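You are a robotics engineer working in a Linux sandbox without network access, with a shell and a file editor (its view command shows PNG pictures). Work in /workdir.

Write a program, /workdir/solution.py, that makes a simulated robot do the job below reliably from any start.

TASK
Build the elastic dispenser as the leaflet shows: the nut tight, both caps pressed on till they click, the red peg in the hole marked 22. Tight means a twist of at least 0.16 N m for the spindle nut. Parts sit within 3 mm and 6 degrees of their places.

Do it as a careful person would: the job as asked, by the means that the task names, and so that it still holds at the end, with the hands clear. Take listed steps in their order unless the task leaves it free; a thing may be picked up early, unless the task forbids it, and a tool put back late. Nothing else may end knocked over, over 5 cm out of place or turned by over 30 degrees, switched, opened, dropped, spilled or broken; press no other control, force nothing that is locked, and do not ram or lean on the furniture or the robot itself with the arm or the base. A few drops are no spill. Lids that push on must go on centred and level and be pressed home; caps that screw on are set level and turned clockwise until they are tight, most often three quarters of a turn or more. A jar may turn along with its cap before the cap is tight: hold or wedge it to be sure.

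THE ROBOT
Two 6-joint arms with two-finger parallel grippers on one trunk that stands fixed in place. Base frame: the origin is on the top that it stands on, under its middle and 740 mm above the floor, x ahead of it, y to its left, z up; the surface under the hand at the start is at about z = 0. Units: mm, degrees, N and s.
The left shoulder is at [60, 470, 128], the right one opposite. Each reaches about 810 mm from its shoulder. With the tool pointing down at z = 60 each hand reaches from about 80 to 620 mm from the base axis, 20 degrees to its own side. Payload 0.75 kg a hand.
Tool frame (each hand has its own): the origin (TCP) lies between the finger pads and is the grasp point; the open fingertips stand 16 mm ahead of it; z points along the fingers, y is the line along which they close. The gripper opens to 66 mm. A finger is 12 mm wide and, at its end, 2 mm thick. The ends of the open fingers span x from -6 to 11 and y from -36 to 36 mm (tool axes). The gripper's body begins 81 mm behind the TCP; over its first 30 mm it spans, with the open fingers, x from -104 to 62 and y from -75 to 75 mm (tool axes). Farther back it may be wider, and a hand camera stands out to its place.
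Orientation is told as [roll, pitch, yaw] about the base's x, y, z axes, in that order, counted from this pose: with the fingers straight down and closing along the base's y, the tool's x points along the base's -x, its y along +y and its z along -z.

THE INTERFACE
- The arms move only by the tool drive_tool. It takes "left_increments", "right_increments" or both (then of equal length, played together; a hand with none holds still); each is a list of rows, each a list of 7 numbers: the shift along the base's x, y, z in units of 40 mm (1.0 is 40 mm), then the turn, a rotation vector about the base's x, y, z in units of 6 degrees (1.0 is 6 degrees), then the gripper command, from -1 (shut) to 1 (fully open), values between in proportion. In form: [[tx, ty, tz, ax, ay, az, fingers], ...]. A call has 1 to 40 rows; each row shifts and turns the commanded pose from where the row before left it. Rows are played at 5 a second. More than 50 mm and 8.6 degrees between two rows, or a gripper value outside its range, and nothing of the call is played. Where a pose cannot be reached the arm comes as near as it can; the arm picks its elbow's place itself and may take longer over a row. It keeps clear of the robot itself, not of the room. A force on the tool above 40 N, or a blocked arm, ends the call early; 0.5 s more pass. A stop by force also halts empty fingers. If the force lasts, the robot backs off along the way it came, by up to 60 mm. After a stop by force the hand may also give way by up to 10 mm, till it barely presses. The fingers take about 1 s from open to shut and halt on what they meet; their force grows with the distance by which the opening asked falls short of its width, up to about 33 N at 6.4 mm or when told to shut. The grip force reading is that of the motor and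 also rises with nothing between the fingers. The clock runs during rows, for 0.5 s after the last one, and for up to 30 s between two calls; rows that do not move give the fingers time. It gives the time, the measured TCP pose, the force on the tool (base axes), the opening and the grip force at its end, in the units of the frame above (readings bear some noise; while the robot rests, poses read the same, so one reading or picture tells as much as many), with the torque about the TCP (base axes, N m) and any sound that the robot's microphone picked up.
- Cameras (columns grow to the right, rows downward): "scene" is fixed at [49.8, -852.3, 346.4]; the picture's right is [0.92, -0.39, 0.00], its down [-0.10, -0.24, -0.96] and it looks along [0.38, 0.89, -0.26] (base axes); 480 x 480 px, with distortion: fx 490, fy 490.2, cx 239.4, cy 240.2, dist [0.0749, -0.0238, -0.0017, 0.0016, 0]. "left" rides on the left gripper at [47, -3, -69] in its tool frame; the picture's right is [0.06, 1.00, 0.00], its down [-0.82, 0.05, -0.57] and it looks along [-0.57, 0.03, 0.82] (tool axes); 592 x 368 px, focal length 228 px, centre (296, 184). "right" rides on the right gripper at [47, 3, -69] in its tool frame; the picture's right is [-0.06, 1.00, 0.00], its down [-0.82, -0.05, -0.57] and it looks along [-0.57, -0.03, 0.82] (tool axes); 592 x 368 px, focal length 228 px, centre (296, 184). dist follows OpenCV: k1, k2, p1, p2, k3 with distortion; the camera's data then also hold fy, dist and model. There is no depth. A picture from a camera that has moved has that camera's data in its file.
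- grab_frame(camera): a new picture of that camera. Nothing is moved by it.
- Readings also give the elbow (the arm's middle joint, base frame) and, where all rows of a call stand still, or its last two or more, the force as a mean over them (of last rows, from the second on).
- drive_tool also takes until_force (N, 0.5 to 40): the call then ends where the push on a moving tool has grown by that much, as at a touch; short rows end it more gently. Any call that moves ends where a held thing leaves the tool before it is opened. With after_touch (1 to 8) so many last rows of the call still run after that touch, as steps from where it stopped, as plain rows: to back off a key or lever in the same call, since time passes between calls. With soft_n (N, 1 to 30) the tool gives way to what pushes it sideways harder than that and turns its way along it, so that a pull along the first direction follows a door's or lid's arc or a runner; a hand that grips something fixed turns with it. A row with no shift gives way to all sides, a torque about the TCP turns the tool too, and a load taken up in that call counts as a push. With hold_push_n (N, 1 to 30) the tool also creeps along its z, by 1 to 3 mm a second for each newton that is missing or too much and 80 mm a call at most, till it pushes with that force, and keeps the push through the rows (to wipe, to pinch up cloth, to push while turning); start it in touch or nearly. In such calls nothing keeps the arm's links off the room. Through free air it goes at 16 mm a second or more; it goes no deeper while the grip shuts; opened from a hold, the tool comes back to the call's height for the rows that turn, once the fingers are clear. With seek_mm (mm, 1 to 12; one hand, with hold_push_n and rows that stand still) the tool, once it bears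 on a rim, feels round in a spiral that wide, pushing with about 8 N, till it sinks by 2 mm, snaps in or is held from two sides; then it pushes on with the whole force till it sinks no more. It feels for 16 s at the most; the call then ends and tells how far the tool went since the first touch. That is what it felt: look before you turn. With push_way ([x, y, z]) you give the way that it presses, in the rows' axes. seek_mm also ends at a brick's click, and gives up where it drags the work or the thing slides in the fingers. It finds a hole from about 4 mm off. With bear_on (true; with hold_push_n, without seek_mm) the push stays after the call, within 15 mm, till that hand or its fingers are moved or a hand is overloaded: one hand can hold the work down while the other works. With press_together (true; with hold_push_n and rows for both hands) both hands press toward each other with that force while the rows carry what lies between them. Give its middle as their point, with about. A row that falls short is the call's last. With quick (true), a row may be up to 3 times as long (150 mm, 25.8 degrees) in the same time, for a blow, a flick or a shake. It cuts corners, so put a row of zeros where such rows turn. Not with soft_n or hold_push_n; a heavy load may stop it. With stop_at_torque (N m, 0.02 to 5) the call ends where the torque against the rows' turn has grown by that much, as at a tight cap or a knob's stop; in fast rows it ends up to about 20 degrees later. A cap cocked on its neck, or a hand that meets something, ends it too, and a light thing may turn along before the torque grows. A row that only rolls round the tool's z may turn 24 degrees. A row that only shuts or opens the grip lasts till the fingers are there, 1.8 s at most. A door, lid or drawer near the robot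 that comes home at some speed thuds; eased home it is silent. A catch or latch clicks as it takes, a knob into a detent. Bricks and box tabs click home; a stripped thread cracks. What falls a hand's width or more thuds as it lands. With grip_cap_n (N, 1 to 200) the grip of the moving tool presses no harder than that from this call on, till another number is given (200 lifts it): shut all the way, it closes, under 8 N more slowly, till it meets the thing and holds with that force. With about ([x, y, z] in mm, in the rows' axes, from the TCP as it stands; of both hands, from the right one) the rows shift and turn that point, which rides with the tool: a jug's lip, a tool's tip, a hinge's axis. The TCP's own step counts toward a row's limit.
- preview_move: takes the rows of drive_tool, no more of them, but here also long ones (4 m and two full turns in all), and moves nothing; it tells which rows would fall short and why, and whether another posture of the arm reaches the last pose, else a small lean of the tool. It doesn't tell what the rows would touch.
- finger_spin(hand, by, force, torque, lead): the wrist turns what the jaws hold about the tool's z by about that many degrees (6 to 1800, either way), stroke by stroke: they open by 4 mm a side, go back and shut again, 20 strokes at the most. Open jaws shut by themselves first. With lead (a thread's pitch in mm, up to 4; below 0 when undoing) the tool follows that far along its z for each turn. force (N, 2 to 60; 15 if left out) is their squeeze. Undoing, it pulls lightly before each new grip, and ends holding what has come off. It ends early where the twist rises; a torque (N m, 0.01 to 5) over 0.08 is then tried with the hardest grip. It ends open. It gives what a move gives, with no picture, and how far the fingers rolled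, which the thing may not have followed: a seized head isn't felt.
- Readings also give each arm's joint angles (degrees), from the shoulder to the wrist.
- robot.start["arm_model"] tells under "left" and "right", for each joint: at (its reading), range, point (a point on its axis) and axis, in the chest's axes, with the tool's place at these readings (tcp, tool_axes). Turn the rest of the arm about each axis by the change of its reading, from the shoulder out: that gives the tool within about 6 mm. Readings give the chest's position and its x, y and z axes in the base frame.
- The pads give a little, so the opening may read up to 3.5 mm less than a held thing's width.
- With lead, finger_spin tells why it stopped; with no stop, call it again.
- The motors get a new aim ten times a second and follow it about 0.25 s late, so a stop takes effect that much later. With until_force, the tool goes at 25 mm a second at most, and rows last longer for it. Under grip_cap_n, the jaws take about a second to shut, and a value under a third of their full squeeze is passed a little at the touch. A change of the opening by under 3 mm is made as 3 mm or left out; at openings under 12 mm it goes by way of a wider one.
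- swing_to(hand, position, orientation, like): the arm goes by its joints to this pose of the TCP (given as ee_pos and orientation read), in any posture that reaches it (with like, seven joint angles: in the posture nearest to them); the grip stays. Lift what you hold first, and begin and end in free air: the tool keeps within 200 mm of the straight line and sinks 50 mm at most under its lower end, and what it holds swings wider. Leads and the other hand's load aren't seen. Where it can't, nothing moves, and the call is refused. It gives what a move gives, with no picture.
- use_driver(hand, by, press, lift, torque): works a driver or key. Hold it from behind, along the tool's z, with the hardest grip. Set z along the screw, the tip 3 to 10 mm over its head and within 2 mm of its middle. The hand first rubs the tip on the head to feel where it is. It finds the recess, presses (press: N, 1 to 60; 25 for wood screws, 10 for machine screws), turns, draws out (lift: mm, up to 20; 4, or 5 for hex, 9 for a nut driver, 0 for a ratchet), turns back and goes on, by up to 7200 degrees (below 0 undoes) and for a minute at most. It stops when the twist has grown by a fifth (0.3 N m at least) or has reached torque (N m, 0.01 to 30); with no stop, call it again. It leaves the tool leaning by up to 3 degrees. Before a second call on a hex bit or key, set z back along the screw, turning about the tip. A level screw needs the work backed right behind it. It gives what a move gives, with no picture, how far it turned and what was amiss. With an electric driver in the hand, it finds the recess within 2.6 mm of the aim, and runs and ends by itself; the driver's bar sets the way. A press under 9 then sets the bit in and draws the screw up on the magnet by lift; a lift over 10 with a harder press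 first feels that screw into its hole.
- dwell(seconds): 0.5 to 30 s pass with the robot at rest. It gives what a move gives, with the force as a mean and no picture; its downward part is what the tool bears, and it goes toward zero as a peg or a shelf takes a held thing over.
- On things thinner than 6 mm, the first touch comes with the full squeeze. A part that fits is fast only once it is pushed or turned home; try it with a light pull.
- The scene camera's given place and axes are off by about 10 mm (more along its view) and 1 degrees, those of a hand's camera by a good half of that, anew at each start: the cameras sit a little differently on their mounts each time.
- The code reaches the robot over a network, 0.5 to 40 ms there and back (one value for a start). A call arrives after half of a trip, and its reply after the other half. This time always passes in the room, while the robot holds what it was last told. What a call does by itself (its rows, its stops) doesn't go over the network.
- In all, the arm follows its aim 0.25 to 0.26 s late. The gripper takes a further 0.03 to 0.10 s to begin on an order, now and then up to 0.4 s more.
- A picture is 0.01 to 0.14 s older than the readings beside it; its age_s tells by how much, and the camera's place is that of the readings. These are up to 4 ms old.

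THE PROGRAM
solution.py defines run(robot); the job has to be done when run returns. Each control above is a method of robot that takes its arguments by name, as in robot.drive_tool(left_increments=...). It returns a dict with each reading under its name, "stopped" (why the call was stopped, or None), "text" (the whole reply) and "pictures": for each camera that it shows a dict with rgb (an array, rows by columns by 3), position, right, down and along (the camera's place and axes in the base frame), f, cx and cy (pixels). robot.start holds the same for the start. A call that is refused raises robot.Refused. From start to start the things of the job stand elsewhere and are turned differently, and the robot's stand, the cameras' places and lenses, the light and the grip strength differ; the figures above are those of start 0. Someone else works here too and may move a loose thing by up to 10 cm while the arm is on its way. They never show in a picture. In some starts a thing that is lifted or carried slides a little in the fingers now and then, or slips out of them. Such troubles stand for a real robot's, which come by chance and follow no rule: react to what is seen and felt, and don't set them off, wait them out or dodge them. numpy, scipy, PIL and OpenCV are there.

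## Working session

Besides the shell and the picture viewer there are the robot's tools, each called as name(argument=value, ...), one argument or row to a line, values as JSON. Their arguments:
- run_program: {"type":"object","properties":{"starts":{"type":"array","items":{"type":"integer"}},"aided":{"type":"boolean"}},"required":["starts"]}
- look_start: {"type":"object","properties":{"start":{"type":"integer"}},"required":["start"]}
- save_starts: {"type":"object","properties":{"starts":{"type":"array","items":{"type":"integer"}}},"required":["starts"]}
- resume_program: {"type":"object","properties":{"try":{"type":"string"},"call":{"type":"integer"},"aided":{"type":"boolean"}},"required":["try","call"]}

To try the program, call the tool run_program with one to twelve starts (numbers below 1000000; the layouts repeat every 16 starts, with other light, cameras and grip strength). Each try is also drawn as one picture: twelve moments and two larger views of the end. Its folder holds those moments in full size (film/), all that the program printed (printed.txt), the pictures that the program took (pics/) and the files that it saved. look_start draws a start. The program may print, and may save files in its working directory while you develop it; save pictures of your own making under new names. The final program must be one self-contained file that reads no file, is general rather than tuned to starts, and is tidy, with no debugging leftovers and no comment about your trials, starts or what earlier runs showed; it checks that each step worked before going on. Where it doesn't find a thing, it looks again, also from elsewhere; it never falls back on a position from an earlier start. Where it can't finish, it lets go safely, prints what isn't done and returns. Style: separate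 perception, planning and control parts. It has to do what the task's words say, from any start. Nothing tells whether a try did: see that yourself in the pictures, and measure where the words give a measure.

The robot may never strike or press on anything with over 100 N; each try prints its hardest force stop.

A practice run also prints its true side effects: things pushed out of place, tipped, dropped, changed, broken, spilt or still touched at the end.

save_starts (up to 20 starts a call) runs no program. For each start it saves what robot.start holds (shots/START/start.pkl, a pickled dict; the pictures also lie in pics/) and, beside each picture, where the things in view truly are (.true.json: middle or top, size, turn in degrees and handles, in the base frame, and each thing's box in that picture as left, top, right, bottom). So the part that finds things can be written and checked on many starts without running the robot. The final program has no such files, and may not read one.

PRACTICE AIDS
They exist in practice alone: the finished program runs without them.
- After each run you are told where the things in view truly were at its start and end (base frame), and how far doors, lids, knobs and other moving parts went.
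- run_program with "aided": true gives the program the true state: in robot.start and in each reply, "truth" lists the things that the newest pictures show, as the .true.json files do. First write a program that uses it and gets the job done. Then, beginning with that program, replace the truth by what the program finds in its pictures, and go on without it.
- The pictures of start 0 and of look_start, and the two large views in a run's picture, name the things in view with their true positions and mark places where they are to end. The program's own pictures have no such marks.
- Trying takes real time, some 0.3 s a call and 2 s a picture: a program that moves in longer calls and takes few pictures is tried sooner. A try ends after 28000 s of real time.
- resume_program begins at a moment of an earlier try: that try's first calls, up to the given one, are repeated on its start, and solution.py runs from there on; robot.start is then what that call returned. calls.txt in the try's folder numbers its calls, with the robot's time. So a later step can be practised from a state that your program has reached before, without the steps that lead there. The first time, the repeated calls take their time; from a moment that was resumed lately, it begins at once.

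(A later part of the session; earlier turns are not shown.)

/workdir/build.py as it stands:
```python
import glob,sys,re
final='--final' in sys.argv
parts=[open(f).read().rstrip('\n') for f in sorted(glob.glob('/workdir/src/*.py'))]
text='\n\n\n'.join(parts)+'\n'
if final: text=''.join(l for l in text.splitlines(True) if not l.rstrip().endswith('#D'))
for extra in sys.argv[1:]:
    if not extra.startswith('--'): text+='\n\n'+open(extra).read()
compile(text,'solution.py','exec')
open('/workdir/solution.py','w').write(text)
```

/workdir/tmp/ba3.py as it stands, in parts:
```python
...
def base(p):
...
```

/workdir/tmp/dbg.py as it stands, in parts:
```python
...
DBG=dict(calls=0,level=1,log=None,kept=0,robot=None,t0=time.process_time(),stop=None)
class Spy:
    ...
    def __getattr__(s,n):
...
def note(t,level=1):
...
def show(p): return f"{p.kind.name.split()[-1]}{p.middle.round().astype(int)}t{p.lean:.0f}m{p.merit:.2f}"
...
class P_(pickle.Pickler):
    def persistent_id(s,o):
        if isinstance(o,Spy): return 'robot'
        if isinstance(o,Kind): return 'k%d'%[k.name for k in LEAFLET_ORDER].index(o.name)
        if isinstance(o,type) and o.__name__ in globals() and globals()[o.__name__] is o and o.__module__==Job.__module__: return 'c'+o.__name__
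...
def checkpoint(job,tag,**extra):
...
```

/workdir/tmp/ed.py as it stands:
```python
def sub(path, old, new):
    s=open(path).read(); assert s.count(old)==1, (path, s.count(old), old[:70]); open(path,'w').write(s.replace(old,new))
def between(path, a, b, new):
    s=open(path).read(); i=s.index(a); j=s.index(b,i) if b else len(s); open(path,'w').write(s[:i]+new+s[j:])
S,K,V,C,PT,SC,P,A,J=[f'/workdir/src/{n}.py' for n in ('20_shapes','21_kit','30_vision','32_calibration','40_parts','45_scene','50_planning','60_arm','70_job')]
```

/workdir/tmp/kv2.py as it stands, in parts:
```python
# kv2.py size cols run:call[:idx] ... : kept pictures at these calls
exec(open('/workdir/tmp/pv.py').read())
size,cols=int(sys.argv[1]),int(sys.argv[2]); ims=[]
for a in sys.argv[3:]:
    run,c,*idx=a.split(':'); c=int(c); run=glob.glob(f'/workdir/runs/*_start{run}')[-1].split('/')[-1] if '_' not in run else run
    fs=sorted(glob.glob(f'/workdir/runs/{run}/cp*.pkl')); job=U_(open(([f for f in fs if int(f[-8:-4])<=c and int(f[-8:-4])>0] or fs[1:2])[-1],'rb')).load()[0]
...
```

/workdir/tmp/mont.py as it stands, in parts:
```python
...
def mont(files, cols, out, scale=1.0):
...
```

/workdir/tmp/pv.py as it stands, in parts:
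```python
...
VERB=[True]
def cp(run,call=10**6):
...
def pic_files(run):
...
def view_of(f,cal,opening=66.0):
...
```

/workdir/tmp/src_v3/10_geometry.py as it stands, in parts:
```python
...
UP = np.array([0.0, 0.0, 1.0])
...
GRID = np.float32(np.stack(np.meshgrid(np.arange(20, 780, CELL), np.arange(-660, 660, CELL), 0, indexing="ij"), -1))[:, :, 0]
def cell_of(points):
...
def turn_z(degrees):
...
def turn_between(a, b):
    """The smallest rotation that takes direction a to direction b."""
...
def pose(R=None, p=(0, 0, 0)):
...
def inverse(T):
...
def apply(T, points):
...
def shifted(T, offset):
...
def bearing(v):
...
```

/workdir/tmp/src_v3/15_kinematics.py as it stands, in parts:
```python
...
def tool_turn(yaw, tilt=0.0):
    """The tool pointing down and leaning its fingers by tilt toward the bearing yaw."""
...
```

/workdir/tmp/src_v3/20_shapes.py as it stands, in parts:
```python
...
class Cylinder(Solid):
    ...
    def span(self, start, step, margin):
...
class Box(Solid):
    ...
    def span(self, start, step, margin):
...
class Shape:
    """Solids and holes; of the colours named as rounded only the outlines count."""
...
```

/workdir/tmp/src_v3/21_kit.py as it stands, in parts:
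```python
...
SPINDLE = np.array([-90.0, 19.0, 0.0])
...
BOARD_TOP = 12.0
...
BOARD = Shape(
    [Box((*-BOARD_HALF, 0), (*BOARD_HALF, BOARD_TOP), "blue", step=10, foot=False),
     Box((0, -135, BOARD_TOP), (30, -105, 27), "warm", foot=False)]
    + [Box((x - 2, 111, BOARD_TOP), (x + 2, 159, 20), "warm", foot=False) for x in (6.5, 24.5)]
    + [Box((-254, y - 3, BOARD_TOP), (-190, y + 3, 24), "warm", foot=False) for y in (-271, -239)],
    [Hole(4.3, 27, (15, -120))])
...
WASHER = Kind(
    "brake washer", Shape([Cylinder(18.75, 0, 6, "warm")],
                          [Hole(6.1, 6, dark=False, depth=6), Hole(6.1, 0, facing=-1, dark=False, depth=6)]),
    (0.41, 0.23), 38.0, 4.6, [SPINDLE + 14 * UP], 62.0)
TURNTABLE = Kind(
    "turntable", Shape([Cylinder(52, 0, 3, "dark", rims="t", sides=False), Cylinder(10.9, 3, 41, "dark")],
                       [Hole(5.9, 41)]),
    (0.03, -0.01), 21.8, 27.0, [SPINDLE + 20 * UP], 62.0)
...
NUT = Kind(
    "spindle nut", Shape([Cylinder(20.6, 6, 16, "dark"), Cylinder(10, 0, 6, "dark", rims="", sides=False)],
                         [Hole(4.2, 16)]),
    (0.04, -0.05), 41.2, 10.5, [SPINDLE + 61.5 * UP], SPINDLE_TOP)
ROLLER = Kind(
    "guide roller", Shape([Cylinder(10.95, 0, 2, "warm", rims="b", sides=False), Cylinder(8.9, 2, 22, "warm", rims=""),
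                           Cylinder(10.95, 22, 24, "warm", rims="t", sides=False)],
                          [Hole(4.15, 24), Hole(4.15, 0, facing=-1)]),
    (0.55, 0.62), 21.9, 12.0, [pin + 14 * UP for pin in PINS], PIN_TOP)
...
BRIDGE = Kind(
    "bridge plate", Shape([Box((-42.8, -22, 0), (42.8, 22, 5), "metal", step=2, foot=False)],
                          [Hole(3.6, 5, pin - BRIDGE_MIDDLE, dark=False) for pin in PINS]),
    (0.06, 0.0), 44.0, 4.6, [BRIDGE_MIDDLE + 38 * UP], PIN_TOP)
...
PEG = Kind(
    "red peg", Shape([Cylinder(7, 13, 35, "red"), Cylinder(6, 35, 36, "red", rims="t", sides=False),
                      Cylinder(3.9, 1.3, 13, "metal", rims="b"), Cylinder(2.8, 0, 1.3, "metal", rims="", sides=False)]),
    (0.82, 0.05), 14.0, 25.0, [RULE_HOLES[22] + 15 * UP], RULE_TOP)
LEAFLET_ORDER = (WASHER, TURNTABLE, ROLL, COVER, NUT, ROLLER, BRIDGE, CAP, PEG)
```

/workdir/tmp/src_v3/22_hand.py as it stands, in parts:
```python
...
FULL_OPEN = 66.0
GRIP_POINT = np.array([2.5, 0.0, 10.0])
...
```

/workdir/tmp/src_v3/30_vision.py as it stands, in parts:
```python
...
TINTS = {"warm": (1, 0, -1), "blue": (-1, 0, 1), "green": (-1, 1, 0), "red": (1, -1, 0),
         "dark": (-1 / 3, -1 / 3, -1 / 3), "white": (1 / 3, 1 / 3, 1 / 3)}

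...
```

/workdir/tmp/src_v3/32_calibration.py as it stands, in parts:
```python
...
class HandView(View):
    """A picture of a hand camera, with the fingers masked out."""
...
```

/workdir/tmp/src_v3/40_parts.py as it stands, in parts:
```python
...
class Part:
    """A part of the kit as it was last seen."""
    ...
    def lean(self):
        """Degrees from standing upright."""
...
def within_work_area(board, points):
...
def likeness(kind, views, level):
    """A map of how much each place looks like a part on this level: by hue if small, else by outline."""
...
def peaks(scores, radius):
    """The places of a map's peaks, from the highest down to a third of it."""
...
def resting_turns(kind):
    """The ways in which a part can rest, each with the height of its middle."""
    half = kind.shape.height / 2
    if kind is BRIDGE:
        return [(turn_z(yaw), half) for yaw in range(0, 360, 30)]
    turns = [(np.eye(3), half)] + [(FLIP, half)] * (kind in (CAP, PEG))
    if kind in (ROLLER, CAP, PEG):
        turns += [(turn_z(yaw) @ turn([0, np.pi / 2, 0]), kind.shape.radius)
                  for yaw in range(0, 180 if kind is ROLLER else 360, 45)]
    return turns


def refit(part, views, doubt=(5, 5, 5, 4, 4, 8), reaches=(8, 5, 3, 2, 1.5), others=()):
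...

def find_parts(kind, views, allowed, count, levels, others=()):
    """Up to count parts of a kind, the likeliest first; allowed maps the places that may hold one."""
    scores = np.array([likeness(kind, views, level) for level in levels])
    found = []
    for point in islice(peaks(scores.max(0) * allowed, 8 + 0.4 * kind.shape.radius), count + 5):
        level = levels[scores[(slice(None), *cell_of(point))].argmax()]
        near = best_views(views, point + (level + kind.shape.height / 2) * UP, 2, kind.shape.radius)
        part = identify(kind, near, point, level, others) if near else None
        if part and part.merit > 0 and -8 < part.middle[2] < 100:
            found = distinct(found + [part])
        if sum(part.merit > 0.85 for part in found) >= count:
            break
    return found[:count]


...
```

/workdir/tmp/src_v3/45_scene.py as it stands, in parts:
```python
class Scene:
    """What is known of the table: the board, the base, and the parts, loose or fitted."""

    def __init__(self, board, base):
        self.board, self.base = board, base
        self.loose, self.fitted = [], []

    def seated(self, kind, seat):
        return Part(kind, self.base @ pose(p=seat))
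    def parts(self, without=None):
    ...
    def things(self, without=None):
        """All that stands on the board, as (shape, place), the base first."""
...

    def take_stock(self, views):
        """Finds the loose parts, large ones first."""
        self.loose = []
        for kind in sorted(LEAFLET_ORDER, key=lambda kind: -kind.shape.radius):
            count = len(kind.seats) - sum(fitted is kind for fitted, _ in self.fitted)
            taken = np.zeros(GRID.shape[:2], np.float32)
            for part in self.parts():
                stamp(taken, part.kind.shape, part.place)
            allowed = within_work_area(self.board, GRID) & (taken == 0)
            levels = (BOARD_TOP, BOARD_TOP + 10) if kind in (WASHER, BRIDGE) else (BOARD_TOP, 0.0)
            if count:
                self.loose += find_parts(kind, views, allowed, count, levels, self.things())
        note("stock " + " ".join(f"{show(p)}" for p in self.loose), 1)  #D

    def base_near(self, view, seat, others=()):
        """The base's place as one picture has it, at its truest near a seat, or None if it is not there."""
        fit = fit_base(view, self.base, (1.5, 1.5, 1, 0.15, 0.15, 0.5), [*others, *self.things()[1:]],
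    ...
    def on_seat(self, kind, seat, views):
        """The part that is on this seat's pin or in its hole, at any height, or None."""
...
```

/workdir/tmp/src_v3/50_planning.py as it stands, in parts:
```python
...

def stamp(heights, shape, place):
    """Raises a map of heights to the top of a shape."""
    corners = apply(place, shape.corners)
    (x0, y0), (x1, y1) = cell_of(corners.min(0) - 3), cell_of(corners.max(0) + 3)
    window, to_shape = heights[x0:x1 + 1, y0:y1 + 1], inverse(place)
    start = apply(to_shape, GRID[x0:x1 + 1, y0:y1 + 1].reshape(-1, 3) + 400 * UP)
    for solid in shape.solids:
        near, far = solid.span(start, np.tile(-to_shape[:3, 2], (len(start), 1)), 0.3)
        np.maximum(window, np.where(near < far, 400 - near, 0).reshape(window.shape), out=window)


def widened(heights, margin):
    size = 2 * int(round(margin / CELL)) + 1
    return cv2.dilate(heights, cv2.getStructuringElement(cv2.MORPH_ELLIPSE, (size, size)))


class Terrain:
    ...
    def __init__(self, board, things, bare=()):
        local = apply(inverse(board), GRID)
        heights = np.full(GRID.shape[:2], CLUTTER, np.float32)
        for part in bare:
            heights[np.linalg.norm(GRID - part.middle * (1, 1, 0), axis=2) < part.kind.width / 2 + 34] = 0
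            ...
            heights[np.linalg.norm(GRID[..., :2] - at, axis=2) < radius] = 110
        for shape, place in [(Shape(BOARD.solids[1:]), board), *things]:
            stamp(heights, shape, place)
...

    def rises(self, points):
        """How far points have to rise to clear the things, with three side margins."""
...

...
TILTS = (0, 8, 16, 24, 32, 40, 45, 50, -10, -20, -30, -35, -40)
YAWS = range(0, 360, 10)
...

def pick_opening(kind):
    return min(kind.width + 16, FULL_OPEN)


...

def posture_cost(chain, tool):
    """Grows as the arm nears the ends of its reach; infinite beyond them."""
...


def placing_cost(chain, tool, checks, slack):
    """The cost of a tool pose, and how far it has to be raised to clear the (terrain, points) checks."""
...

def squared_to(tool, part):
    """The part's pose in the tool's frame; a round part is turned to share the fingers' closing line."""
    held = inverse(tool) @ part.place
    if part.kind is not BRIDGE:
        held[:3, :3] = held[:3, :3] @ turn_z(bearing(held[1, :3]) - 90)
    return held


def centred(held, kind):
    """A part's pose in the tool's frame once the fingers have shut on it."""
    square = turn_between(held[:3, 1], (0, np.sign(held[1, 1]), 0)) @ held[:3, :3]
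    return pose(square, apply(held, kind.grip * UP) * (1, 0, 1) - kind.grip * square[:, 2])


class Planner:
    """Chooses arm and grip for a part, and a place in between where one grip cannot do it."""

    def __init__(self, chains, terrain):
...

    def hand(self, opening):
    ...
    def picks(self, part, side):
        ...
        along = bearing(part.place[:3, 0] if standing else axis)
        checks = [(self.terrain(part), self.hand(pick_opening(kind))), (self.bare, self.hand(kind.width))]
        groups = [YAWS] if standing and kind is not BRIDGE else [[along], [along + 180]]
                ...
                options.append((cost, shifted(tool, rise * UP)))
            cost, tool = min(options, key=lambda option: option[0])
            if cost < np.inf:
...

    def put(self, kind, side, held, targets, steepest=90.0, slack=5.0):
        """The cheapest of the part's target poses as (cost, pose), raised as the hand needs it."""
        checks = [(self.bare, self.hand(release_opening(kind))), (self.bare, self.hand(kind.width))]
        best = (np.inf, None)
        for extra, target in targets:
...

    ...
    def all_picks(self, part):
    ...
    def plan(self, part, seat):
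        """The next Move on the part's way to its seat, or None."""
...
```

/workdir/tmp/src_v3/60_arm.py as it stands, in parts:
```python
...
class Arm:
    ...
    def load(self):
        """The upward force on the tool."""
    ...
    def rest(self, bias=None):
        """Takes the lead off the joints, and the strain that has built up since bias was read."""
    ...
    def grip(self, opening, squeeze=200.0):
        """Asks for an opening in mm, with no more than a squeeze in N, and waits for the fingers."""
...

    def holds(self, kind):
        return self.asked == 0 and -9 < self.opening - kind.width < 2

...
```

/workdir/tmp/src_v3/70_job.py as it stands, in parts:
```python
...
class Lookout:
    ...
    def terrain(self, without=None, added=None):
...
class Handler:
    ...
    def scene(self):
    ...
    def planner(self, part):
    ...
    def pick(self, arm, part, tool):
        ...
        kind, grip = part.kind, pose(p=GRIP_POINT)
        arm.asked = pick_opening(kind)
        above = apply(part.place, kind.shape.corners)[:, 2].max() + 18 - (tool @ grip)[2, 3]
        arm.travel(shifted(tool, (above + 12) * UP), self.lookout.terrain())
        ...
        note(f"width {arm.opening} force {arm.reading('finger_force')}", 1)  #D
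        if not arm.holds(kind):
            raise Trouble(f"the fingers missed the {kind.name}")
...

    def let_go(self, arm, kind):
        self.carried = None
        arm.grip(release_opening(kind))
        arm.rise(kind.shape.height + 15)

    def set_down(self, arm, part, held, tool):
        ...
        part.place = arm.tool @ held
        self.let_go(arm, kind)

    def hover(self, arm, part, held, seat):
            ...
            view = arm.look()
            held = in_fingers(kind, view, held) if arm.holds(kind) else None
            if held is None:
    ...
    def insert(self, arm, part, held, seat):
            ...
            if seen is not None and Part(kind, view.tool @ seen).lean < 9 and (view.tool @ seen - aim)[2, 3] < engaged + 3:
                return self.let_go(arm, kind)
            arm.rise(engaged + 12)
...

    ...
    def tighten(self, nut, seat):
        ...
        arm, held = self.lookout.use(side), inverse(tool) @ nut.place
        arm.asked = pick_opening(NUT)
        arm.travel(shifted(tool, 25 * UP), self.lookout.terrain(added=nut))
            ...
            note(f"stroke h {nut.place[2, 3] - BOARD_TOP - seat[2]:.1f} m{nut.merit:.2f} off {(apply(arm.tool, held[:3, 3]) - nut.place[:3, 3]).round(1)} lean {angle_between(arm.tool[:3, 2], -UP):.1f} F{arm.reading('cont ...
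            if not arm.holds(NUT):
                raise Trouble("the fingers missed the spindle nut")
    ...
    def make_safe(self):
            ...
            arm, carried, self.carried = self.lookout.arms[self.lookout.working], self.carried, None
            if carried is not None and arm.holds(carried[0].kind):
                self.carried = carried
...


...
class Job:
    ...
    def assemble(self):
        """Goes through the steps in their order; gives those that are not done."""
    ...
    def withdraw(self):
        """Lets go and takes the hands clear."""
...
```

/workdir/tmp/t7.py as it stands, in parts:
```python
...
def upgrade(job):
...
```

View /workdir/tmp/m.png

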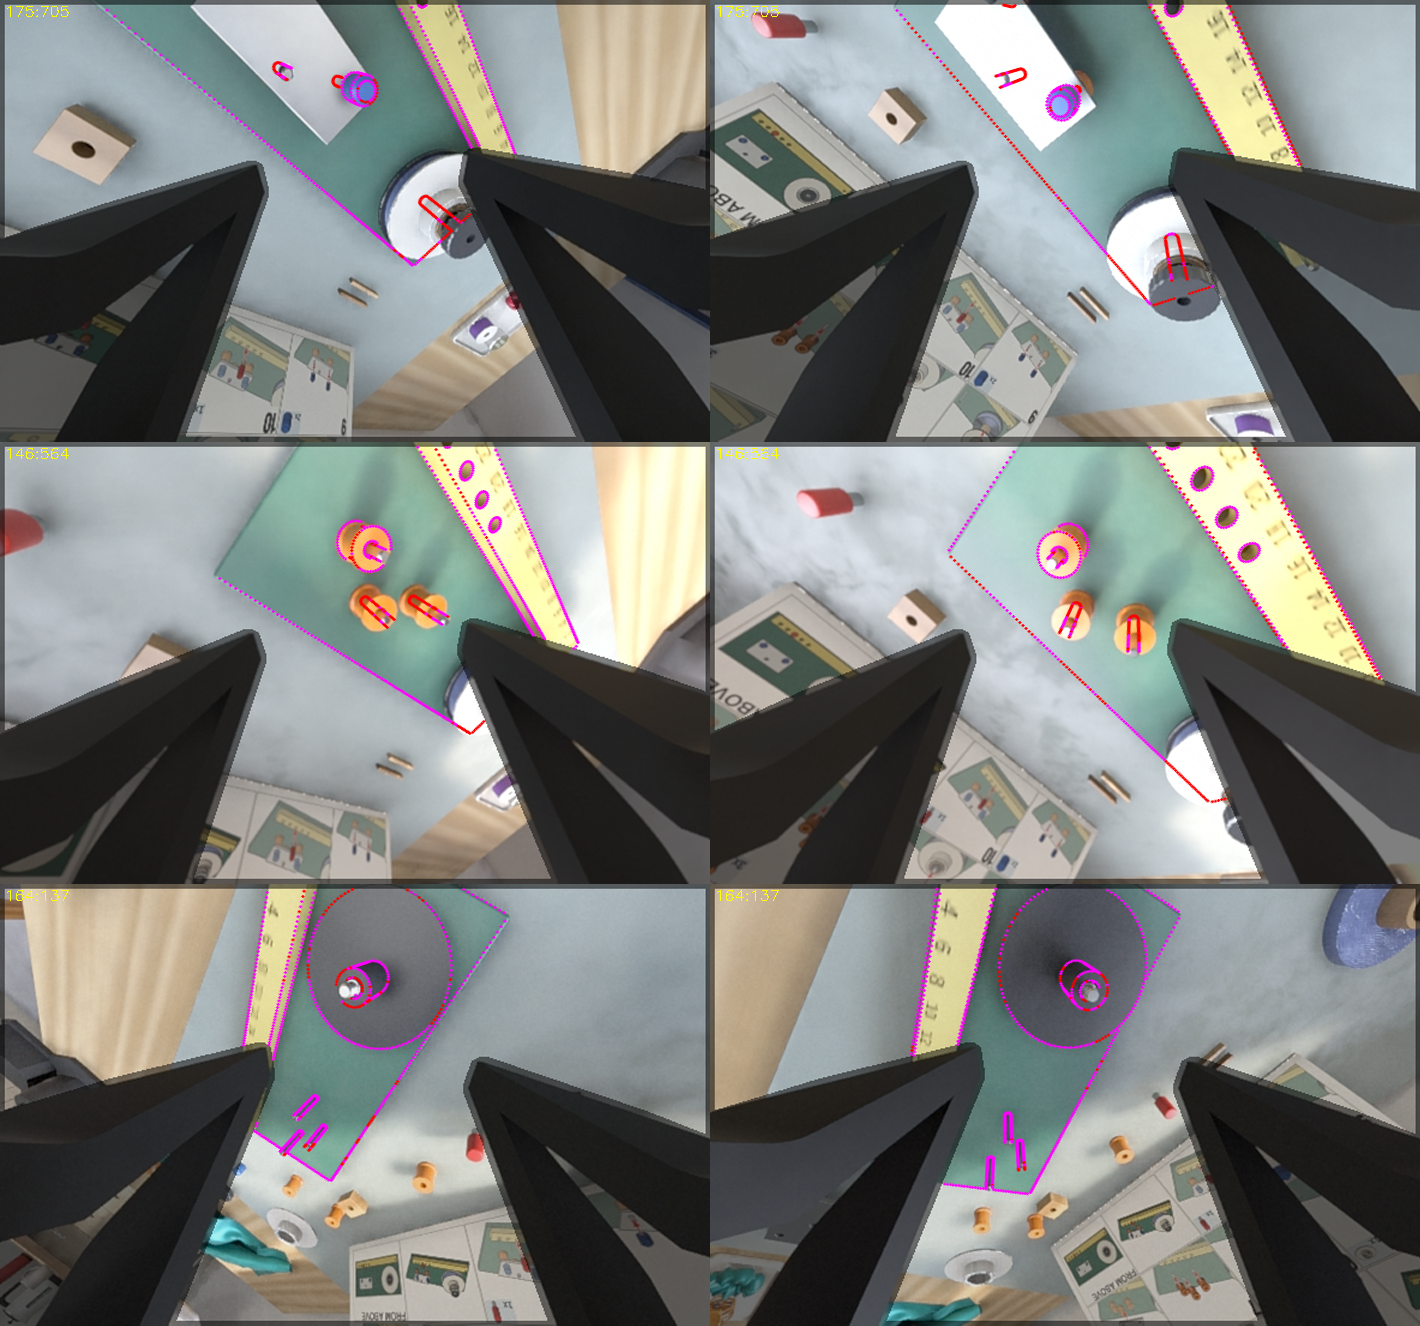

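```bash
cd /workdir && export OMP_NUM_THREADS=1 OPENBLAS_NUM_THREADS=1 && cp -r src tmp/src_v4 && cat > tmp/e1.py <<'EOF'
exec(open('/workdir/tmp/ed.py').read())
# A
sub(V,'''         "dark": (-1 / 3, -1 / 3, -1 / 3), "white": (1 / 3, 1 / 3, 1 / 3)}''','''         "dark": (-1 / 3, -1 / 3, -1 / 3), "grey": (0.2, -0.8, -0.4), "white": (1 / 3, 1 / 3, 1 / 3)}''')
sub(K,'Cylinder(52, 0, 3, "dark", rims="t", sides=False), Cylinder(10.9, 3, 41, "dark")','Cylinder(52, 0, 3, "grey", rims="t", sides=False), Cylinder(10.9, 3, 41, "grey")')
# B
between(SC,"    def take_stock","        note(\"stock",'''    def take_stock(self, views):
        """Finds the loose parts, large ones first; for missing ones it also looks on top of other things."""
        self.loose = []
        area = within_work_area(self.board, GRID)
        for raised, kind in product((False, True), sorted(LEAFLET_ORDER, key=lambda kind: -kind.shape.radius)):
            known = [part for part in self.parts() if part.kind is kind]
            if raised:
                floor = height_map(self.things())
                places = {level: widened(np.float32(np.abs(floor - level) < 8), kind.shape.radius) for level in RAISED_LEVELS}
            else:
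                places = dict.fromkeys((BOARD_TOP, BOARD_TOP + 10 if kind in (WASHER, BRIDGE) else 0.0), 1.0)
            free = area & (height_map([(part.kind.shape, part.place) for part in (known if raised else self.parts())]) == 0)
            if len(known) < len(kind.seats):
                places = {level: allowed * free for level, allowed in places.items()}
                self.loose += find_parts(kind, views, places, len(kind.seats) - len(known), self.things())
''')
sub(SC,"class Scene:",'''RAISED_LEVELS = (26.0, 40.0, 53.0, 68.0)


class Scene:''')
between(PT,"def find_parts","    found = []",'''def find_parts(kind, views, places, count, others=()):
    """Up to count parts of a kind, the likeliest first; places maps, for each level, where one may rest."""
    levels, scores = list(places), np.array([likeness(kind, views, level) * allowed for level, allowed in places.items()])
''')
sub(PT,"peaks(scores.max(0) * allowed, ","peaks(scores.max(0), ")
between(P,"def stamp","def widened",'''def height_map(things):
    """The heights of the tops of (shape, place) things over the table."""
    heights = np.zeros(GRID.shape[:2], np.float32)
    for shape, place in things:
        corners = apply(place, shape.corners)
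        (x0, y0), (x1, y1) = cell_of(corners.min(0) - 3), cell_of(corners.max(0) + 3)
        window, to_shape = heights[x0:x1 + 1, y0:y1 + 1], inverse(place)
        start = apply(to_shape, GRID[x0:x1 + 1, y0:y1 + 1].reshape(-1, 3) + 400 * UP)
        for solid in shape.solids:
            near, far = solid.span(start, np.tile(-to_shape[:3, 2], (len(start), 1)), 0.3)
            np.maximum(window, np.where(near < far, 400 - near, 0).reshape(window.shape), out=window)
    return heights


''')
between(P,"        for shape, place in [(Shape(BOARD","    def rises",'''        self.heights = np.maximum(heights, height_map([(Shape(BOARD.solids[1:]), board), *things]))
        self.tight, self.loose, self.wide = (widened(self.heights, margin) for margin in (2, 6, 14))

''')
# D
sub(PT,'''                  for yaw in range(0, 180 if kind is ROLLER else 360, 45)]
''','''                  for yaw in range(0, 180 if kind is ROLLER else 360, 45)]
    else:
        turns += [(lean(toward, 20), half + 5) for toward in range(0, 360, 60)]
''')
# C
between(P,"def pick_opening","def posture_cost",'''def by_its_ends(held):
    return abs(held[1, 2]) > 0.7


def grip_width(kind, held):
    return kind.shape.height if by_its_ends(held) else kind.width


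def pick_opening(width):
    return min(width + 16, FULL_OPEN)


def release_opening(width):
    return width + 9


''')
between(P,"def squared_to","class Planner",'''def squared_to(tool, part):
    """The part's pose in the tool's frame; a round part is turned about its axis to lie square in the fingers."""
    held = inverse(tool) @ part.place
    if part.kind is not BRIDGE:
        held[:3, :3] = held[:3, :3] @ turn_z(bearing(held[0 if by_its_ends(held) else 1, :3]) - 90)
    return held


def centred(held, kind):
    """A part's pose in the tool's frame once the fingers have shut on it."""
    across = held[:3, 2 if by_its_ends(held) else 1]
    square = turn_between(across, (0, np.sign(across[1]), 0)) @ held[:3, :3]
    middle = kind.shape.height / 2 * UP
    return pose(square, apply(held, middle) * (1, 0, 1) - square @ middle)


''')
between(P,"        checks = [(self.terrain(part)","            cost, tool = min(options",'''        ways = [(kind.width, kind.grip, 0.0, yaws)
                for yaws in ([YAWS] if standing and kind is not BRIDGE else [[along], [along + 180]])]
        if not standing:
            ways += [(kind.shape.height, kind.shape.height / 2, 2.0, [along + quarter]) for quarter in (90, -90)]
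        with_part = self.terrain(part)
        for tilt, (width, height, extra, yaws) in product(TILTS, ways):
            checks, options = [(with_part, self.hand(pick_opening(width))), (self.bare, self.hand(width))], []
            for yaw in yaws:
                R = level @ tool_turn(yaw, tilt)
                tool = pose(R, apply(part.place, height * UP) - R @ GRIP_POINT)
                cost, rise = placing_cost(self.chains[side], tool, checks, 5.0)
                options.append((cost + extra, shifted(tool, rise * UP)))
''')
sub(P,'''        checks = [(self.bare, self.hand(release_opening(kind))), (self.bare, self.hand(kind.width))]
''','''        width = grip_width(kind, held)
        checks = [(self.bare, self.hand(release_opening(width))), (self.bare, self.hand(width))]
''')
sub(A,'''    def holds(self, kind):
        return self.asked == 0 and -9 < self.opening - kind.width < 2''','''    def holds(self, width):
        return self.asked == 0 and -9 < self.opening - width < 2''')
sub(J,"        arm.asked = pick_opening(kind)\n","        width = grip_width(kind, squared_to(tool, part))\n        arm.asked = pick_opening(width)\n")
sub(J,"        if not arm.holds(kind):","        if not arm.holds(width):")
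sub(J,'''    def let_go(self, arm, kind):
        self.carried = None
        arm.grip(release_opening(kind))''','''    def let_go(self, arm, kind, held):
        self.carried = None
        arm.grip(release_opening(grip_width(kind, held)))''')
sub(J,"        self.let_go(arm, kind)\n","        self.let_go(arm, kind, held)\n")
sub(J,"return self.let_go(arm, kind)","return self.let_go(arm, kind, held)")
sub(J,"if arm.holds(kind) else None","if arm.holds(kind.width) else None")
sub(J,"arm.holds(NUT)","arm.holds(NUT.width)")
s=open(J).read().replace("pick_opening(NUT)","pick_opening(NUT.width)"); open(J,'w').write(s)
sub(J,"arm.holds(carried[0].kind)","arm.holds(grip_width(carried[0].kind, carried[1]))")
EOF
python tmp/e1.py; grep -n "stamp" src/*.py; cat > tmp/t14.py <<'EOF'
SKIP=1
exec(open('/workdir/tmp/t7.py').read()); VERB[0]=True
run='026_start105'
job=upgrade(cp(run,743)[0]); L=job.lookout; sc=L.scene
pf=pic_files(run)
for lo,hi in ((764,787),(802,825),(838,861)):
    vs=[view_of(f,L.calibration,66) for c,f in pf if lo<=c<=hi]; t0=time.time(); sc.take_stock(vs); print(time.time()-t0)
R=turn_between(UP,[.34,.94,0]); part=Part(PEG,pose(R,np.array([352,-54,33.])-18*R[:,2])); sc.loose=[part]
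pl=job.handler.planner(part); t0=time.time(); print([(s,round(c,1)) for s,c,t in pl.all_picks(part)]); m=pl.plan(part,sc.base@pose(p=PEG.seats[0])); print(m and (m.cost,m.side,m.final,m.pick),time.time()-t0)
VERB[0]=False
for r,c in ((164,137),(170,136),(173,134),(175,135)):
    run=f'028_start{r}'; job=cp(run,c-10)[0]; vs=[]
    for f in sorted(glob.glob(f'/workdir/runs/{run}/k{c:04d}_*.pkl')):
        pic,side,q,w,items=pickle.load(open(f,'rb')); v=HandView(pic,side,q,w,job.lookout.calibration); vs.append(v); job.lookout.scene.base=items[1][1]
    sc=job.lookout.scene; sc.loose=[]
    for v in vs: v.camera=sc.base@inverse(sc.base_near(v,SPINDLE))@v.camera
    print(r,show(sc.on_seat(TURNTABLE,TURNTABLE.seats[0],vs)))
EOF
python tmp/t14.py
```

```text
stock peg[352 -50  21]t89m0.66
7.91797137260437
stock peg[356 -52  22]t90m0.70
7.884845972061157
stock peg[354 -52  20]t88m0.80
7.764832258224487
[]
None 0.9347443580627441
164 turntable[324 138  53]t1m0.65
170 turntable[375 111  53]t0m0.66
173 turntable[377  67  52]t0m0.68
175 turntable[384  56  53]t0m0.67
```

```bash
cd /workdir && cat > tmp/drop.py <<'EOF'
ATTEMPTS=5
DROP=dict(rng=None,plan=None,n=0,done=set())
class Dropper(Spy):
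    def drive_tool(s,**k):
        job=DBG['job']; c=job.handler.carried; key=[n for n in k if n.endswith('increments')][0]; rows=k[key]; step=len(job.lookout.scene.fitted) if job.lookout.scene else 0
        call=Spy.__getattr__(s,'drive_tool')
        if c is None or step in DROP['done']: DROP['n']=0; return call(**k)
        DROP['n']+=1
        if DROP['n']==1: DROP['plan']=DROP['rng'].choice([2,3,0],p=PROB if c[0].kind.shape.radius<15 else PROB_BIG)
        if DROP['plan']==0: DROP['done'].add(step)
        if DROP['n']!=DROP['plan']: return call(**k)
        DROP['done'].add(step); at=int(DROP['rng'].integers(0,max(len(rows)-2,1)))
        rows=[list(r) for r in rows[:at+2]]
        for r in rows[at:]: r[6]=min(1.0,2*(c[0].kind.width+14)/66-1)
        r=dict(call(**{key:rows})); r['stopped']='TEST DROP'; note(f"DROP {c[0].kind.name} call {DROP['n']} row {at}/{len(k[key])} at {np.round(r[key[:-10]+'ee_pos'])}",1)
        return r
PROB=(.75,.2,.05); PROB_BIG=(.5,.15,.35)
def run(robot):
    DROP['rng']=np.random.default_rng(int(abs(robot.start['left_ee_pos'][0]*1000+robot.start['pictures']['left']['rgb'].sum())))
    DBG['robot']=robot=Dropper(robot); DBG['job']=job=Job(robot)
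    try:
        left=job.assemble(); job.withdraw(); note(f"END left {len(left)}",0); checkpoint(job,'end')
    except Exception: note(traceback.format_exc(),0)
EOF
sed -i 's/if isinstance(o,Spy): return/if isinstance(o,Spy): return/' tmp/dbg.py; python build.py tmp/dbg.py tmp/drop.py
```

```text
(no output)
```

run_program(
  starts=[176,178,183,187],
)

```text
start 176: the program ran to its end; ended at 655 s after 247 calls; force stops 0; side effects: none; picture: runs/029_start176/film.png
truly, at the start (base frame, mm): dispenser base middle [354.0, 21.0, 49.0], turned -90.0 degrees; brake washer middle [494.0, 156.0, 23.0], turned -90.0 degrees; reel turntable middle [203.0, 261.0, 33.0], turned 77.0 degrees; elastic roll middle [498.0, 324.0, 29.0], turned -114.0 degrees; reel cover middle [456.0, -335.0, 22.0], turned 14.0 degrees; guide roller middle [486.0, -175.0, 24.0], turned -4.0 degrees; guide roller middle [426.0, 208.0, 24.0], turned -87.0 degrees; guide roller middle [478.0, -132.0, 24.0], turned -94.0 degrees; bridge plate middle [255.0, -233.0, 27.0], turned -90.0 degrees; length peg middle [529.0, 70.0, 30.0], turned -141.0 degrees; spindle nut middle [378.0, -206.0, 20.0], turned -179.0 degrees; pin cap middle [312.0, -338.0, 21.0], turned 111.0 degrees; pin cap middle [320.0, -242.0, 21.0], turned -32.0 degrees; red scrunchie middle [360.0, 464.0, 14.0], its own corners [[337.0, 480.0, 14.0], [340.0, 444.0, 13.0], [384.0, 446.0, 13.0], [383.0, 480.0, 14.0]], 71% lying open; ribbon reel middle [450.0, 464.0, 15.0], turned -90.0 degrees; dispenser kit board middle [479.0, 21.0, 14.0], turned -90.0 degrees
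truly, at the end (base frame, mm): dispenser base middle [354.0, 21.0, 49.0], turned -90.0 degrees; brake washer middle [371.0, 111.0, 29.0], turned -73.0 degrees; reel turntable middle [314.0, 201.0, 55.0], turned 82.0 degrees; elastic roll middle [498.0, 324.0, 29.0], turned -114.0 degrees; reel cover middle [456.0, -335.0, 22.0], turned 14.0 degrees; guide roller middle [486.0, -175.0, 24.0], turned -4.0 degrees; guide roller middle [426.0, 208.0, 24.0], turned -87.0 degrees; guide roller middle [478.0, -132.0, 24.0], turned -94.0 degrees; bridge plate middle [255.0, -233.0, 27.0], turned -90.0 degrees; length peg middle [529.0, 70.0, 30.0], turned -141.0 degrees; spindle nut middle [378.0, -206.0, 20.0], turned -179.0 degrees; pin cap middle [312.0, -338.0, 21.0], turned 111.0 degrees; pin cap middle [320.0, -242.0, 21.0], turned -32.0 degrees; teal scrunchie middle [235.0, -408.0, 14.0], its own corners [[222.0, -383.0, 15.0], [211.0, -425.0, 13.0], [255.0, -428.0, 13.0], [248.0, -382.0, 14.0]], 71% lying open; small dish middle [235.0, -450.0, 5.0], turned -90.0 degrees; brown hair claw middle [235.0, -492.0, 19.0], turned -82.0 degrees
turntable: the left arm was stopped: TEST DROP
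turntable: no turntable was found
turntable: the turntable is not where it was
turntable: no turntable was found
turntable: no turntable was found
END left 11

start 178: the program ran to its end; ended at 2074 s after 999 calls; force stops 0; side effects: none; picture: runs/029_start178/film.png
truly, at the start (base frame, mm): dispenser base middle [352.0, -3.0, 49.0], turned -88.0 degrees; brake washer middle [500.0, 115.0, 23.0], turned -90.0 degrees; reel turntable middle [286.0, 284.0, 33.0], turned -73.0 degrees; elastic roll middle [484.0, 290.0, 29.0], turned 161.0 degrees; reel cover middle [457.0, -320.0, 22.0], turned -74.0 degrees; guide roller middle [508.0, 24.0, 24.0], turned 83.0 degrees; guide roller middle [510.0, -27.0, 24.0], turned 31.0 degrees; guide roller middle [461.0, -95.0, 24.0], turned -70.0 degrees; bridge plate middle [263.0, -275.0, 27.0], turned -90.0 degrees; length peg middle [463.0, -213.0, 30.0], turned 12.0 degrees; spindle nut middle [330.0, -279.0, 20.0], turned 76.0 degrees; pin cap middle [364.0, -347.0, 21.0], turned 119.0 degrees; pin cap middle [328.0, -403.0, 9.0], turned 119.0 degrees; dispenser kit board middle [485.0, -20.0, 14.0], turned -90.0 degrees; teal scrunchie middle [235.0, -458.0, 14.0], its own corners [[222.0, -433.0, 15.0], [211.0, -475.0, 13.0], [255.0, -478.0, 13.0], [248.0, -432.0, 14.0]], 71% lying open; red scrunchie middle [360.0, 414.0, 14.0], its own corners [[337.0, 430.0, 14.0], [340.0, 394.0, 13.0], [384.0, 396.0, 13.0], [383.0, 430.0, 14.0]], 71% lying open
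truly, at the end (base frame, mm): dispenser base middle [352.0, -3.0, 49.0], turned -87.0 degrees; reel turntable middle [366.0, 87.0, 52.0], turned -12.0 degrees; elastic roll middle [365.0, 87.0, 53.0], turned 159.0 degrees; reel cover middle [365.0, 87.0, 59.0], turned 7.0 degrees; guide roller middle [442.0, -30.0, 24.0], turned 84.0 degrees; guide roller middle [366.0, -48.0, 38.0], turned -18.0 degrees; guide roller middle [396.0, -64.0, 38.0], turned -44.0 degrees; bridge plate middle [263.0, -275.0, 27.0], turned -90.0 degrees; length peg middle [463.0, -213.0, 30.0], turned 12.0 degrees; spindle nut middle [366.0, 87.0, 83.0], turned 141.0 degrees; pin cap middle [364.0, -347.0, 21.0], turned 119.0 degrees; pin cap middle [328.0, -403.0, 9.0], turned 119.0 degrees; teal scrunchie middle [235.0, -458.0, 14.0], its own corners [[222.0, -433.0, 15.0], [211.0, -475.0, 13.0], [255.0, -478.0, 13.0], [248.0, -432.0, 14.0]], 71% lying open; small dish middle [235.0, -500.0, 5.0], turned -90.0 degrees; brown hair claw middle [235.0, -542.0, 19.0], turned -82.0 degrees; red scrunchie middle [360.0, 414.0, 14.0], its own corners [[337.0, 430.0, 14.0], [340.0, 394.0, 13.0], [384.0, 396.0, 13.0], [383.0, 430.0, 14.0]], 71% lying open
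brake washer: the left arm was stopped: TEST DROP
turntable: the left arm was stopped: TEST DROP
elastic roll: the left arm was stopped: TEST DROP
reel cover: the right arm was stopped: TEST DROP
spindle nut: the right arm was stopped: TEST DROP
guide roller: the right arm was stopped: TEST DROP
guide roller: the guide roller is not where it was
guide roller: the guide roller is not where it was
guide roller: there is no way to move the guide roller
guide roller: the right arm was stopped: TEST DROP
guide roller: there is no way to move the guide roller
guide roller: there is no way to move the guide roller
END left 6

start 183: the program ran to its end; ended at 1941 s after 927 calls; force stops 0; side effects: none; picture: runs/029_start183/film.png
truly, at the start (base frame, mm): dispenser base middle [329.0, 16.0, 49.0], turned 91.0 degrees; brake washer middle [480.0, 161.0, 23.0], turned -88.0 degrees; reel turntable middle [233.0, 268.0, 33.0], turned 111.0 degrees; elastic roll middle [382.0, 358.0, 29.0], turned 20.0 degrees; reel cover middle [446.0, -299.0, 22.0], turned -151.0 degrees; guide roller middle [402.0, 213.0, 24.0], turned 45.0 degrees; guide roller middle [485.0, 243.0, 24.0], turned -84.0 degrees; guide roller middle [526.0, -23.0, 24.0], turned 20.0 degrees; bridge plate middle [260.0, -239.0, 27.0], turned -88.0 degrees; length peg middle [533.0, -179.0, 30.0], turned -162.0 degrees; spindle nut middle [350.0, -180.0, 20.0], turned -88.0 degrees; pin cap middle [348.0, -336.0, 21.0], turned -95.0 degrees; pin cap middle [310.0, -315.0, 21.0], turned -131.0 degrees; dispenser kit board middle [471.0, 25.0, 14.0], turned -88.0 degrees; dispenser leaflet middle [654.0, 33.0, 145.0], turned -88.0 degrees; teal scrunchie middle [235.0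, -408.0, 14.0], its own corners [[222.0, -383.0, 15.0], [211.0, -425.0, 13.0], [255.0, -428.0, 13.0], [248.0, -382.0, 14.0]], 71% lying open
truly, at the end (base frame, mm): dispenser base middle [329.0, 17.0, 49.0], turned 91.0 degrees; reel turntable middle [313.0, -74.0, 52.0], turned 42.0 degrees; elastic roll middle [313.0, -75.0, 53.0], turned -69.0 degrees; reel cover middle [313.0, -75.0, 59.0], turned -108.0 degrees; guide roller middle [316.0, 61.0, 38.0], turned 157.0 degrees; guide roller middle [316.0, 93.0, 36.0], turned 24.0 degrees; guide roller middle [293.0, 91.0, 38.0], turned 100.0 degrees; bridge plate middle [260.0, -239.0, 27.0], turned -88.0 degrees; length peg middle [533.0, -179.0, 30.0], turned -162.0 degrees; spindle nut middle [314.0, -74.0, 83.0], turned -72.0 degrees; pin cap middle [348.0, -336.0, 21.0], turned -95.0 degrees; pin cap middle [310.0, -315.0, 21.0], turned -131.0 degrees; teal scrunchie middle [235.0, -408.0, 14.0], its own corners [[222.0, -383.0, 15.0], [211.0, -425.0, 13.0], [255.0, -428.0, 13.0], [248.0, -382.0, 14.0]], 71% lying open; brown hair claw middle [235.0, -492.0, 19.0], turned -82.0 degrees; small dish middle [235.0, -450.0, 5.0], turned -90.0 degrees; red scrunchie middle [360.0, 464.0, 14.0], its own corners [[337.0, 480.0, 14.0], [340.0, 444.0, 13.0], [384.0, 446.0, 13.0], [383.0, 480.0, 14.0]], 71% lying open
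brake washer: the left arm was stopped: TEST DROP
elastic roll: the left arm was stopped: TEST DROP
reel cover: the right arm was stopped: TEST DROP
guide roller: the left arm was stopped: TEST DROP
guide roller: the left arm was stopped: TEST DROP
guide roller: the left arm was stopped: TEST DROP
guide roller: there is no way to move the guide roller
guide roller: there is no way to move the guide roller
guide roller: there is no way to move the guide roller
guide roller: there is no way to move the guide roller
END left 5

start 187: the program ran to its end; ended at 2720 s after 1365 calls; force stops 0; side effects: none; picture: runs/029_start187/film.png
truly, at the start (base frame, mm): dispenser base middle [351.0, -25.0, 49.0], turned -91.0 degrees; brake washer middle [494.0, 107.0, 23.0], turned -91.0 degrees; reel turntable middle [278.0, 255.0, 33.0], turned -103.0 degrees; elastic roll middle [447.0, 268.0, 29.0], turned 92.0 degrees; reel cover middle [504.0, -336.0, 22.0], turned 93.0 degrees; guide roller middle [489.0, 164.0, 24.0], turned 179.0 degrees; guide roller middle [524.0, -203.0, 24.0], turned 144.0 degrees; guide roller middle [519.0, -68.0, 24.0], turned 153.0 degrees; bridge plate middle [249.0, -278.0, 27.0], turned -91.0 degrees; length peg middle [498.0, -112.0, 30.0], turned 92.0 degrees; spindle nut middle [335.0, -271.0, 20.0], turned 138.0 degrees; pin cap middle [307.0, -357.0, 21.0], turned -70.0 degrees; pin cap middle [345.0, -378.0, 21.0], turned -133.0 degrees; dispenser kit board middle [476.0, -27.0, 14.0], turned -91.0 degrees; dispenser leaflet middle [660.0, -31.0, 145.0], turned -91.0 degrees; teal scrunchie middle [235.0, -458.0, 14.0], its own corners [[223.0, -433.0, 15.0], [211.0, -475.0, 13.0], [255.0, -478.0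, 13.0], [248.0, -432.0, 14.0]], 71% lying open
truly, at the end (base frame, mm): dispenser base middle [351.0, -25.0, 49.0], turned -91.0 degrees; reel turntable middle [371.0, 65.0, 52.0], turned -103.0 degrees; elastic roll middle [371.0, 65.0, 53.0], turned 53.0 degrees; reel cover middle [370.0, 65.0, 59.0], turned 63.0 degrees; guide roller middle [384.0, -101.0, 38.0], turned 130.0 degrees; guide roller middle [361.0, -130.0, 38.0], turned 26.0 degrees; guide roller middle [362.0, -71.0, 38.0], turned -147.0 degrees; bridge plate middle [372.0, -100.0, 53.0], turned -91.0 degrees; length peg middle [297.0, -109.0, 45.0], turned 100.0 degrees; spindle nut middle [371.0, 65.0, 83.0], turned 176.0 degrees; pin cap middle [362.0, -70.0, 65.0], turned -41.0 degrees; pin cap middle [361.0, -130.0, 65.0], turned -104.0 degrees; teal scrunchie middle [235.0, -458.0, 14.0], its own corners [[223.0, -433.0, 15.0], [211.0, -475.0, 13.0], [255.0, -478.0, 13.0], [248.0, -432.0, 14.0]], 71% lying open; small dish middle [235.0, -500.0, 5.0], turned -90.0 degrees; brown hair claw middle [235.0, -542.0, 19.0], turned -82.0 degrees; red scrunchie middle [360.0, 414.0, 14.0], its own corners [[337.0, 430.0, 14.0], [340.0, 394.0, 13.0], [384.0, 397.0, 13.0], [383.0, 430.0, 14.0]], 71% lying open
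brake washer: the left arm was stopped: TEST DROP
turntable: the turntable is not where it was
elastic roll: the left arm was stopped: stopped in row 6 (left hand): the held thing left the tool; the commanded pose is now the measured one
reel cover: the right arm was stopped: TEST DROP
spindle nut: the spindle nut cannot be seated as it lies in the fingers
spindle nut: the spindle nut cannot be seated as it lies in the fingers
guide roller: the right arm was stopped: TEST DROP
guide roller: the right arm was stopped: TEST DROP
guide roller: the right arm was stopped: TEST DROP
guide roller: the guide roller is not where it was
bridge plate: the right arm was stopped: TEST DROP
pin cap: the right arm was stopped: TEST DROP
END left 0
```

```bash
cd /workdir && export OMP_NUM_THREADS=1 OPENBLAS_NUM_THREADS=1; for r in 176 178 183 187; do echo "-- $r"; grep "DROP\|TROUBLE\|stock\|inspect.*t[0-9][0-9]" runs/029_start$r/dbg.txt | grep -v "!drive\|TEST" | python -c "
import sys,re
kind=''
for l in sys.stdin:
    l=l.strip()
    if 'DROP' in l: kind=l.split(' call')[0].split()[-1]
    if 'stock' in l: l=l.split()[0]+' stock '+' '.join(re.findall(kind+r'\[.*?\]t\d+m\S+',l)) if kind else ''
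    print(l[:140])
"; done
```

```text
-- 176

107 DROP turntable call 2 row 8/13 at [358. 112. 143.]
135 stock 
140 TROUBLE no turntable was found
168 stock turntable[ 236 -421   18]t16m0.49
178 inspect turntable[ 236 -421   18]t12m0.00
178 TROUBLE the turntable is not where it was
206 stock 
210 TROUBLE no turntable was found
238 stock 
243 TROUBLE no turntable was found
-- 178

64 DROP brake washer call 2 row 3/19 at [483. 110. 123.]
92 stock washer[492 112  21]t2m0.87
156 DROP turntable call 2 row 21/29 at [357. 110. 140.]
184 stock turntable[345 151  46]t7m1.01
245 DROP elastic roll call 2 row 10/30 at [446. 224. 141.]
273 stock roll[450 243  28]t0m1.08
336 DROP reel cover call 3 row 2/5 at [357.  94. 117.]
364 stock cover[360  86  71]t15m0.93
372 inspect cover[360  86  69]t15m0.95
425 DROP spindle nut call 2 row 7/30 at [ 337. -202.  123.]
453 stock nut[ 308 -212   20]t5m1.10
724 DROP guide roller call 2 row 8/13 at [370. -43. 112.]
752 stock roller[499  22  23]t0m1.06 roller[501 -29  23]t0m1.04 roller[393 -61  22]t2m0.70
761 TROUBLE the guide roller is not where it was
789 stock roller[499  22  24]t1m1.09 roller[501 -29  25]t0m1.05 roller[396 -58  15]t2m0.58
836 TROUBLE the guide roller is not where it was
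864 stock roller[499  22  23]t1m1.05 roller[391 -62  26]t0m0.74
873 TROUBLE there is no way to move the guide roller
901 stock roller[499  22  24]t1m1.05 roller[394 -61  22]t2m0.67
921 DROP guide roller call 2 row 7/13 at [407. -53. 113.]
949 stock roller[433 -31  24]t1m1.06 roller[387 -65  38]t0m1.06
958 TROUBLE there is no way to move the guide roller
986 stock roller[433 -31  24]t1m1.05 roller[391 -62  26]t1m0.72
995 TROUBLE there is no way to move the guide roller
-- 183

65 DROP brake washer call 3 row 3/6 at [317. -67. 106.]
93 stock washer[ 452 -298   22]t18m0.98
101 inspect washer[320 -73  72]t22m0.90
210 DROP elastic roll call 2 row 0/27 at [387. 360. 120.]
238 stock roll[391 357  28]t0m1.08
302 DROP reel cover call 3 row 0/6 at [320. -78. 123.]
330 stock cover[320 -74  56]t0m0.84
602 DROP guide roller call 2 row 7/10 at [324.  67. 112.]
630 stock roller[492 244  24]t0m1.13 roller[532 -22  25]t1m1.07 roller[199  82  22]t1m1.05
688 DROP guide roller call 2 row 12/16 at [300.  94. 112.]
716 stock roller[533 -23  24]t1m1.08 roller[343  71  36]t94m0.71
765 inspect roller[343  71  36]t91m0.74
775 DROP guide roller call 2 row 22/40 at [327. 107. 105.]
803 stock roller[323  93  28]t84m0.68
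812 inspect roller[324  94  35]t93m0.71
812 TROUBLE there is no way to move the guide roller
840 stock roller[322  55  27]t0m0.85
849 TROUBLE there is no way to move the guide roller
877 stock roller[323  94  35]t89m0.71
886 inspect roller[324  94  36]t93m0.69
886 TROUBLE there is no way to move the guide roller
914 stock roller[323  56  25]t1m0.93
923 TROUBLE there is no way to move the guide roller
-- 187

65 DROP brake washer call 3 row 0/5 at [372.  63. 118.]
93 stock washer[373  63  29]t0m0.97
105 TROUBLE the turntable is not where it was
133 stock 
195 TROUBLE the left arm was stopped: stopped in row 6 (left hand): the held thing left the tool; the commanded pose is now the measured one
223 stock 
287 DROP reel cover call 3 row 2/6 at [374.  53. 115.]
315 stock cover[369  69  75]t21m0.88
323 inspect cover[370  69  74]t21m0.93
377 TROUBLE the spindle nut cannot be seated as it lies in the fingers
415 stock 
449 TROUBLE the spindle nut cannot be seated as it lies in the fingers
487 stock 
761 DROP guide roller call 2 row 4/24 at [495. -74. 108.]
789 stock roller[ 526 -204   23]t1m1.11 roller[508 -68  23]t1m1.09 roller[491 163  22]t1m1.07
847 DROP guide roller call 2 row 6/12 at [ 409. -122.  116.]
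875 stock roller[490 164  23]t0m1.08 roller[ 453 -162   21]t90m0.85
927 inspect roller[ 453 -161   21]t90m0.93
939 DROP guide roller call 2 row 24/36 at [ 472. -293.   85.]
967 stock roller[ 523 -292   20]t90m0.81
976 inspect roller[ 524 -292   20]t90m0.81
999 inspect roller[ 396 -324   22]t20m0.00
999 TROUBLE the guide roller is not where it was
1027 stock roller[ 398 -322   23]t1m1.10
1083 DROP bridge plate call 2 row 3/12 at [ 291. -218.  100.]
1111 stock plate[ 266 -267   25]t0m1.00
1217 DROP pin cap call 2 row 6/13 at [ 358. -205.  108.]
1245 stock cap[ 356 -288   20]t1m0.94
```

```bash
cd /workdir && export OMP_NUM_THREADS=1 OPENBLAS_NUM_THREADS=1 && cat > tmp/pp.py <<'EOF'
# pp.py cols scale run:call ... : the program's pictures nearest before these calls
exec(open('/workdir/tmp/pv.py').read())
ims=[]
for a in sys.argv[3:]:
    run,c=a.split(':'); run=sorted(glob.glob(f'/workdir/runs/*_start{run}'))[-1].split('/')[-1] if '_' not in run else run
    n,f=[(n,f) for n,f in pic_files(run) if n<=int(c)][-1]
    im=cv2.resize((255*(cv2.imread(f)/255.)**.75).astype(np.uint8),None,fx=float(sys.argv[2]),fy=float(sys.argv[2]),interpolation=cv2.INTER_CUBIC); cv2.putText(im,f'{run[-3:]}:{n}',(4,16),0,.5,(0,255,255),1); ims.append(im)
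mont(ims,int(sys.argv[1]),'/workdir/tmp/m.png')
EOF
python tmp/pp.py 3 1 176:138 176:140 176:118 178:871 178:873 178:958 183:810 183:812 187:377; awk '$1>=365 && $1<=378' runs/029_start187/dbg.txt | cut -c1-130 | grep -v lower
```

```text
365 inspect nut[ 339 -272   19]t5m1.09
365 plan right final True tilt 11 cost 3.4
368 above nut[ 339 -272   20]t4m1.07 moved [-0.2 -0.2  0.8] arm [ 0.3 -0.8 24.4]
372 at grasp [-0.7 -0.   0.3]
373 width 37.6 force 30.8
377   in fingers s0.90 n96 turn[ 0.1 -4.6 -0. ] shift[-2.2  0.   1.5]
377   base near s0.95 n84 d[-0.3  0.5 -0.2]
377 hover [ 1.4  0.6 14. ] lean 3.8 yaw -0.0
377 TROUBLE the spindle nut cannot be seated as it lies in the fingers
```

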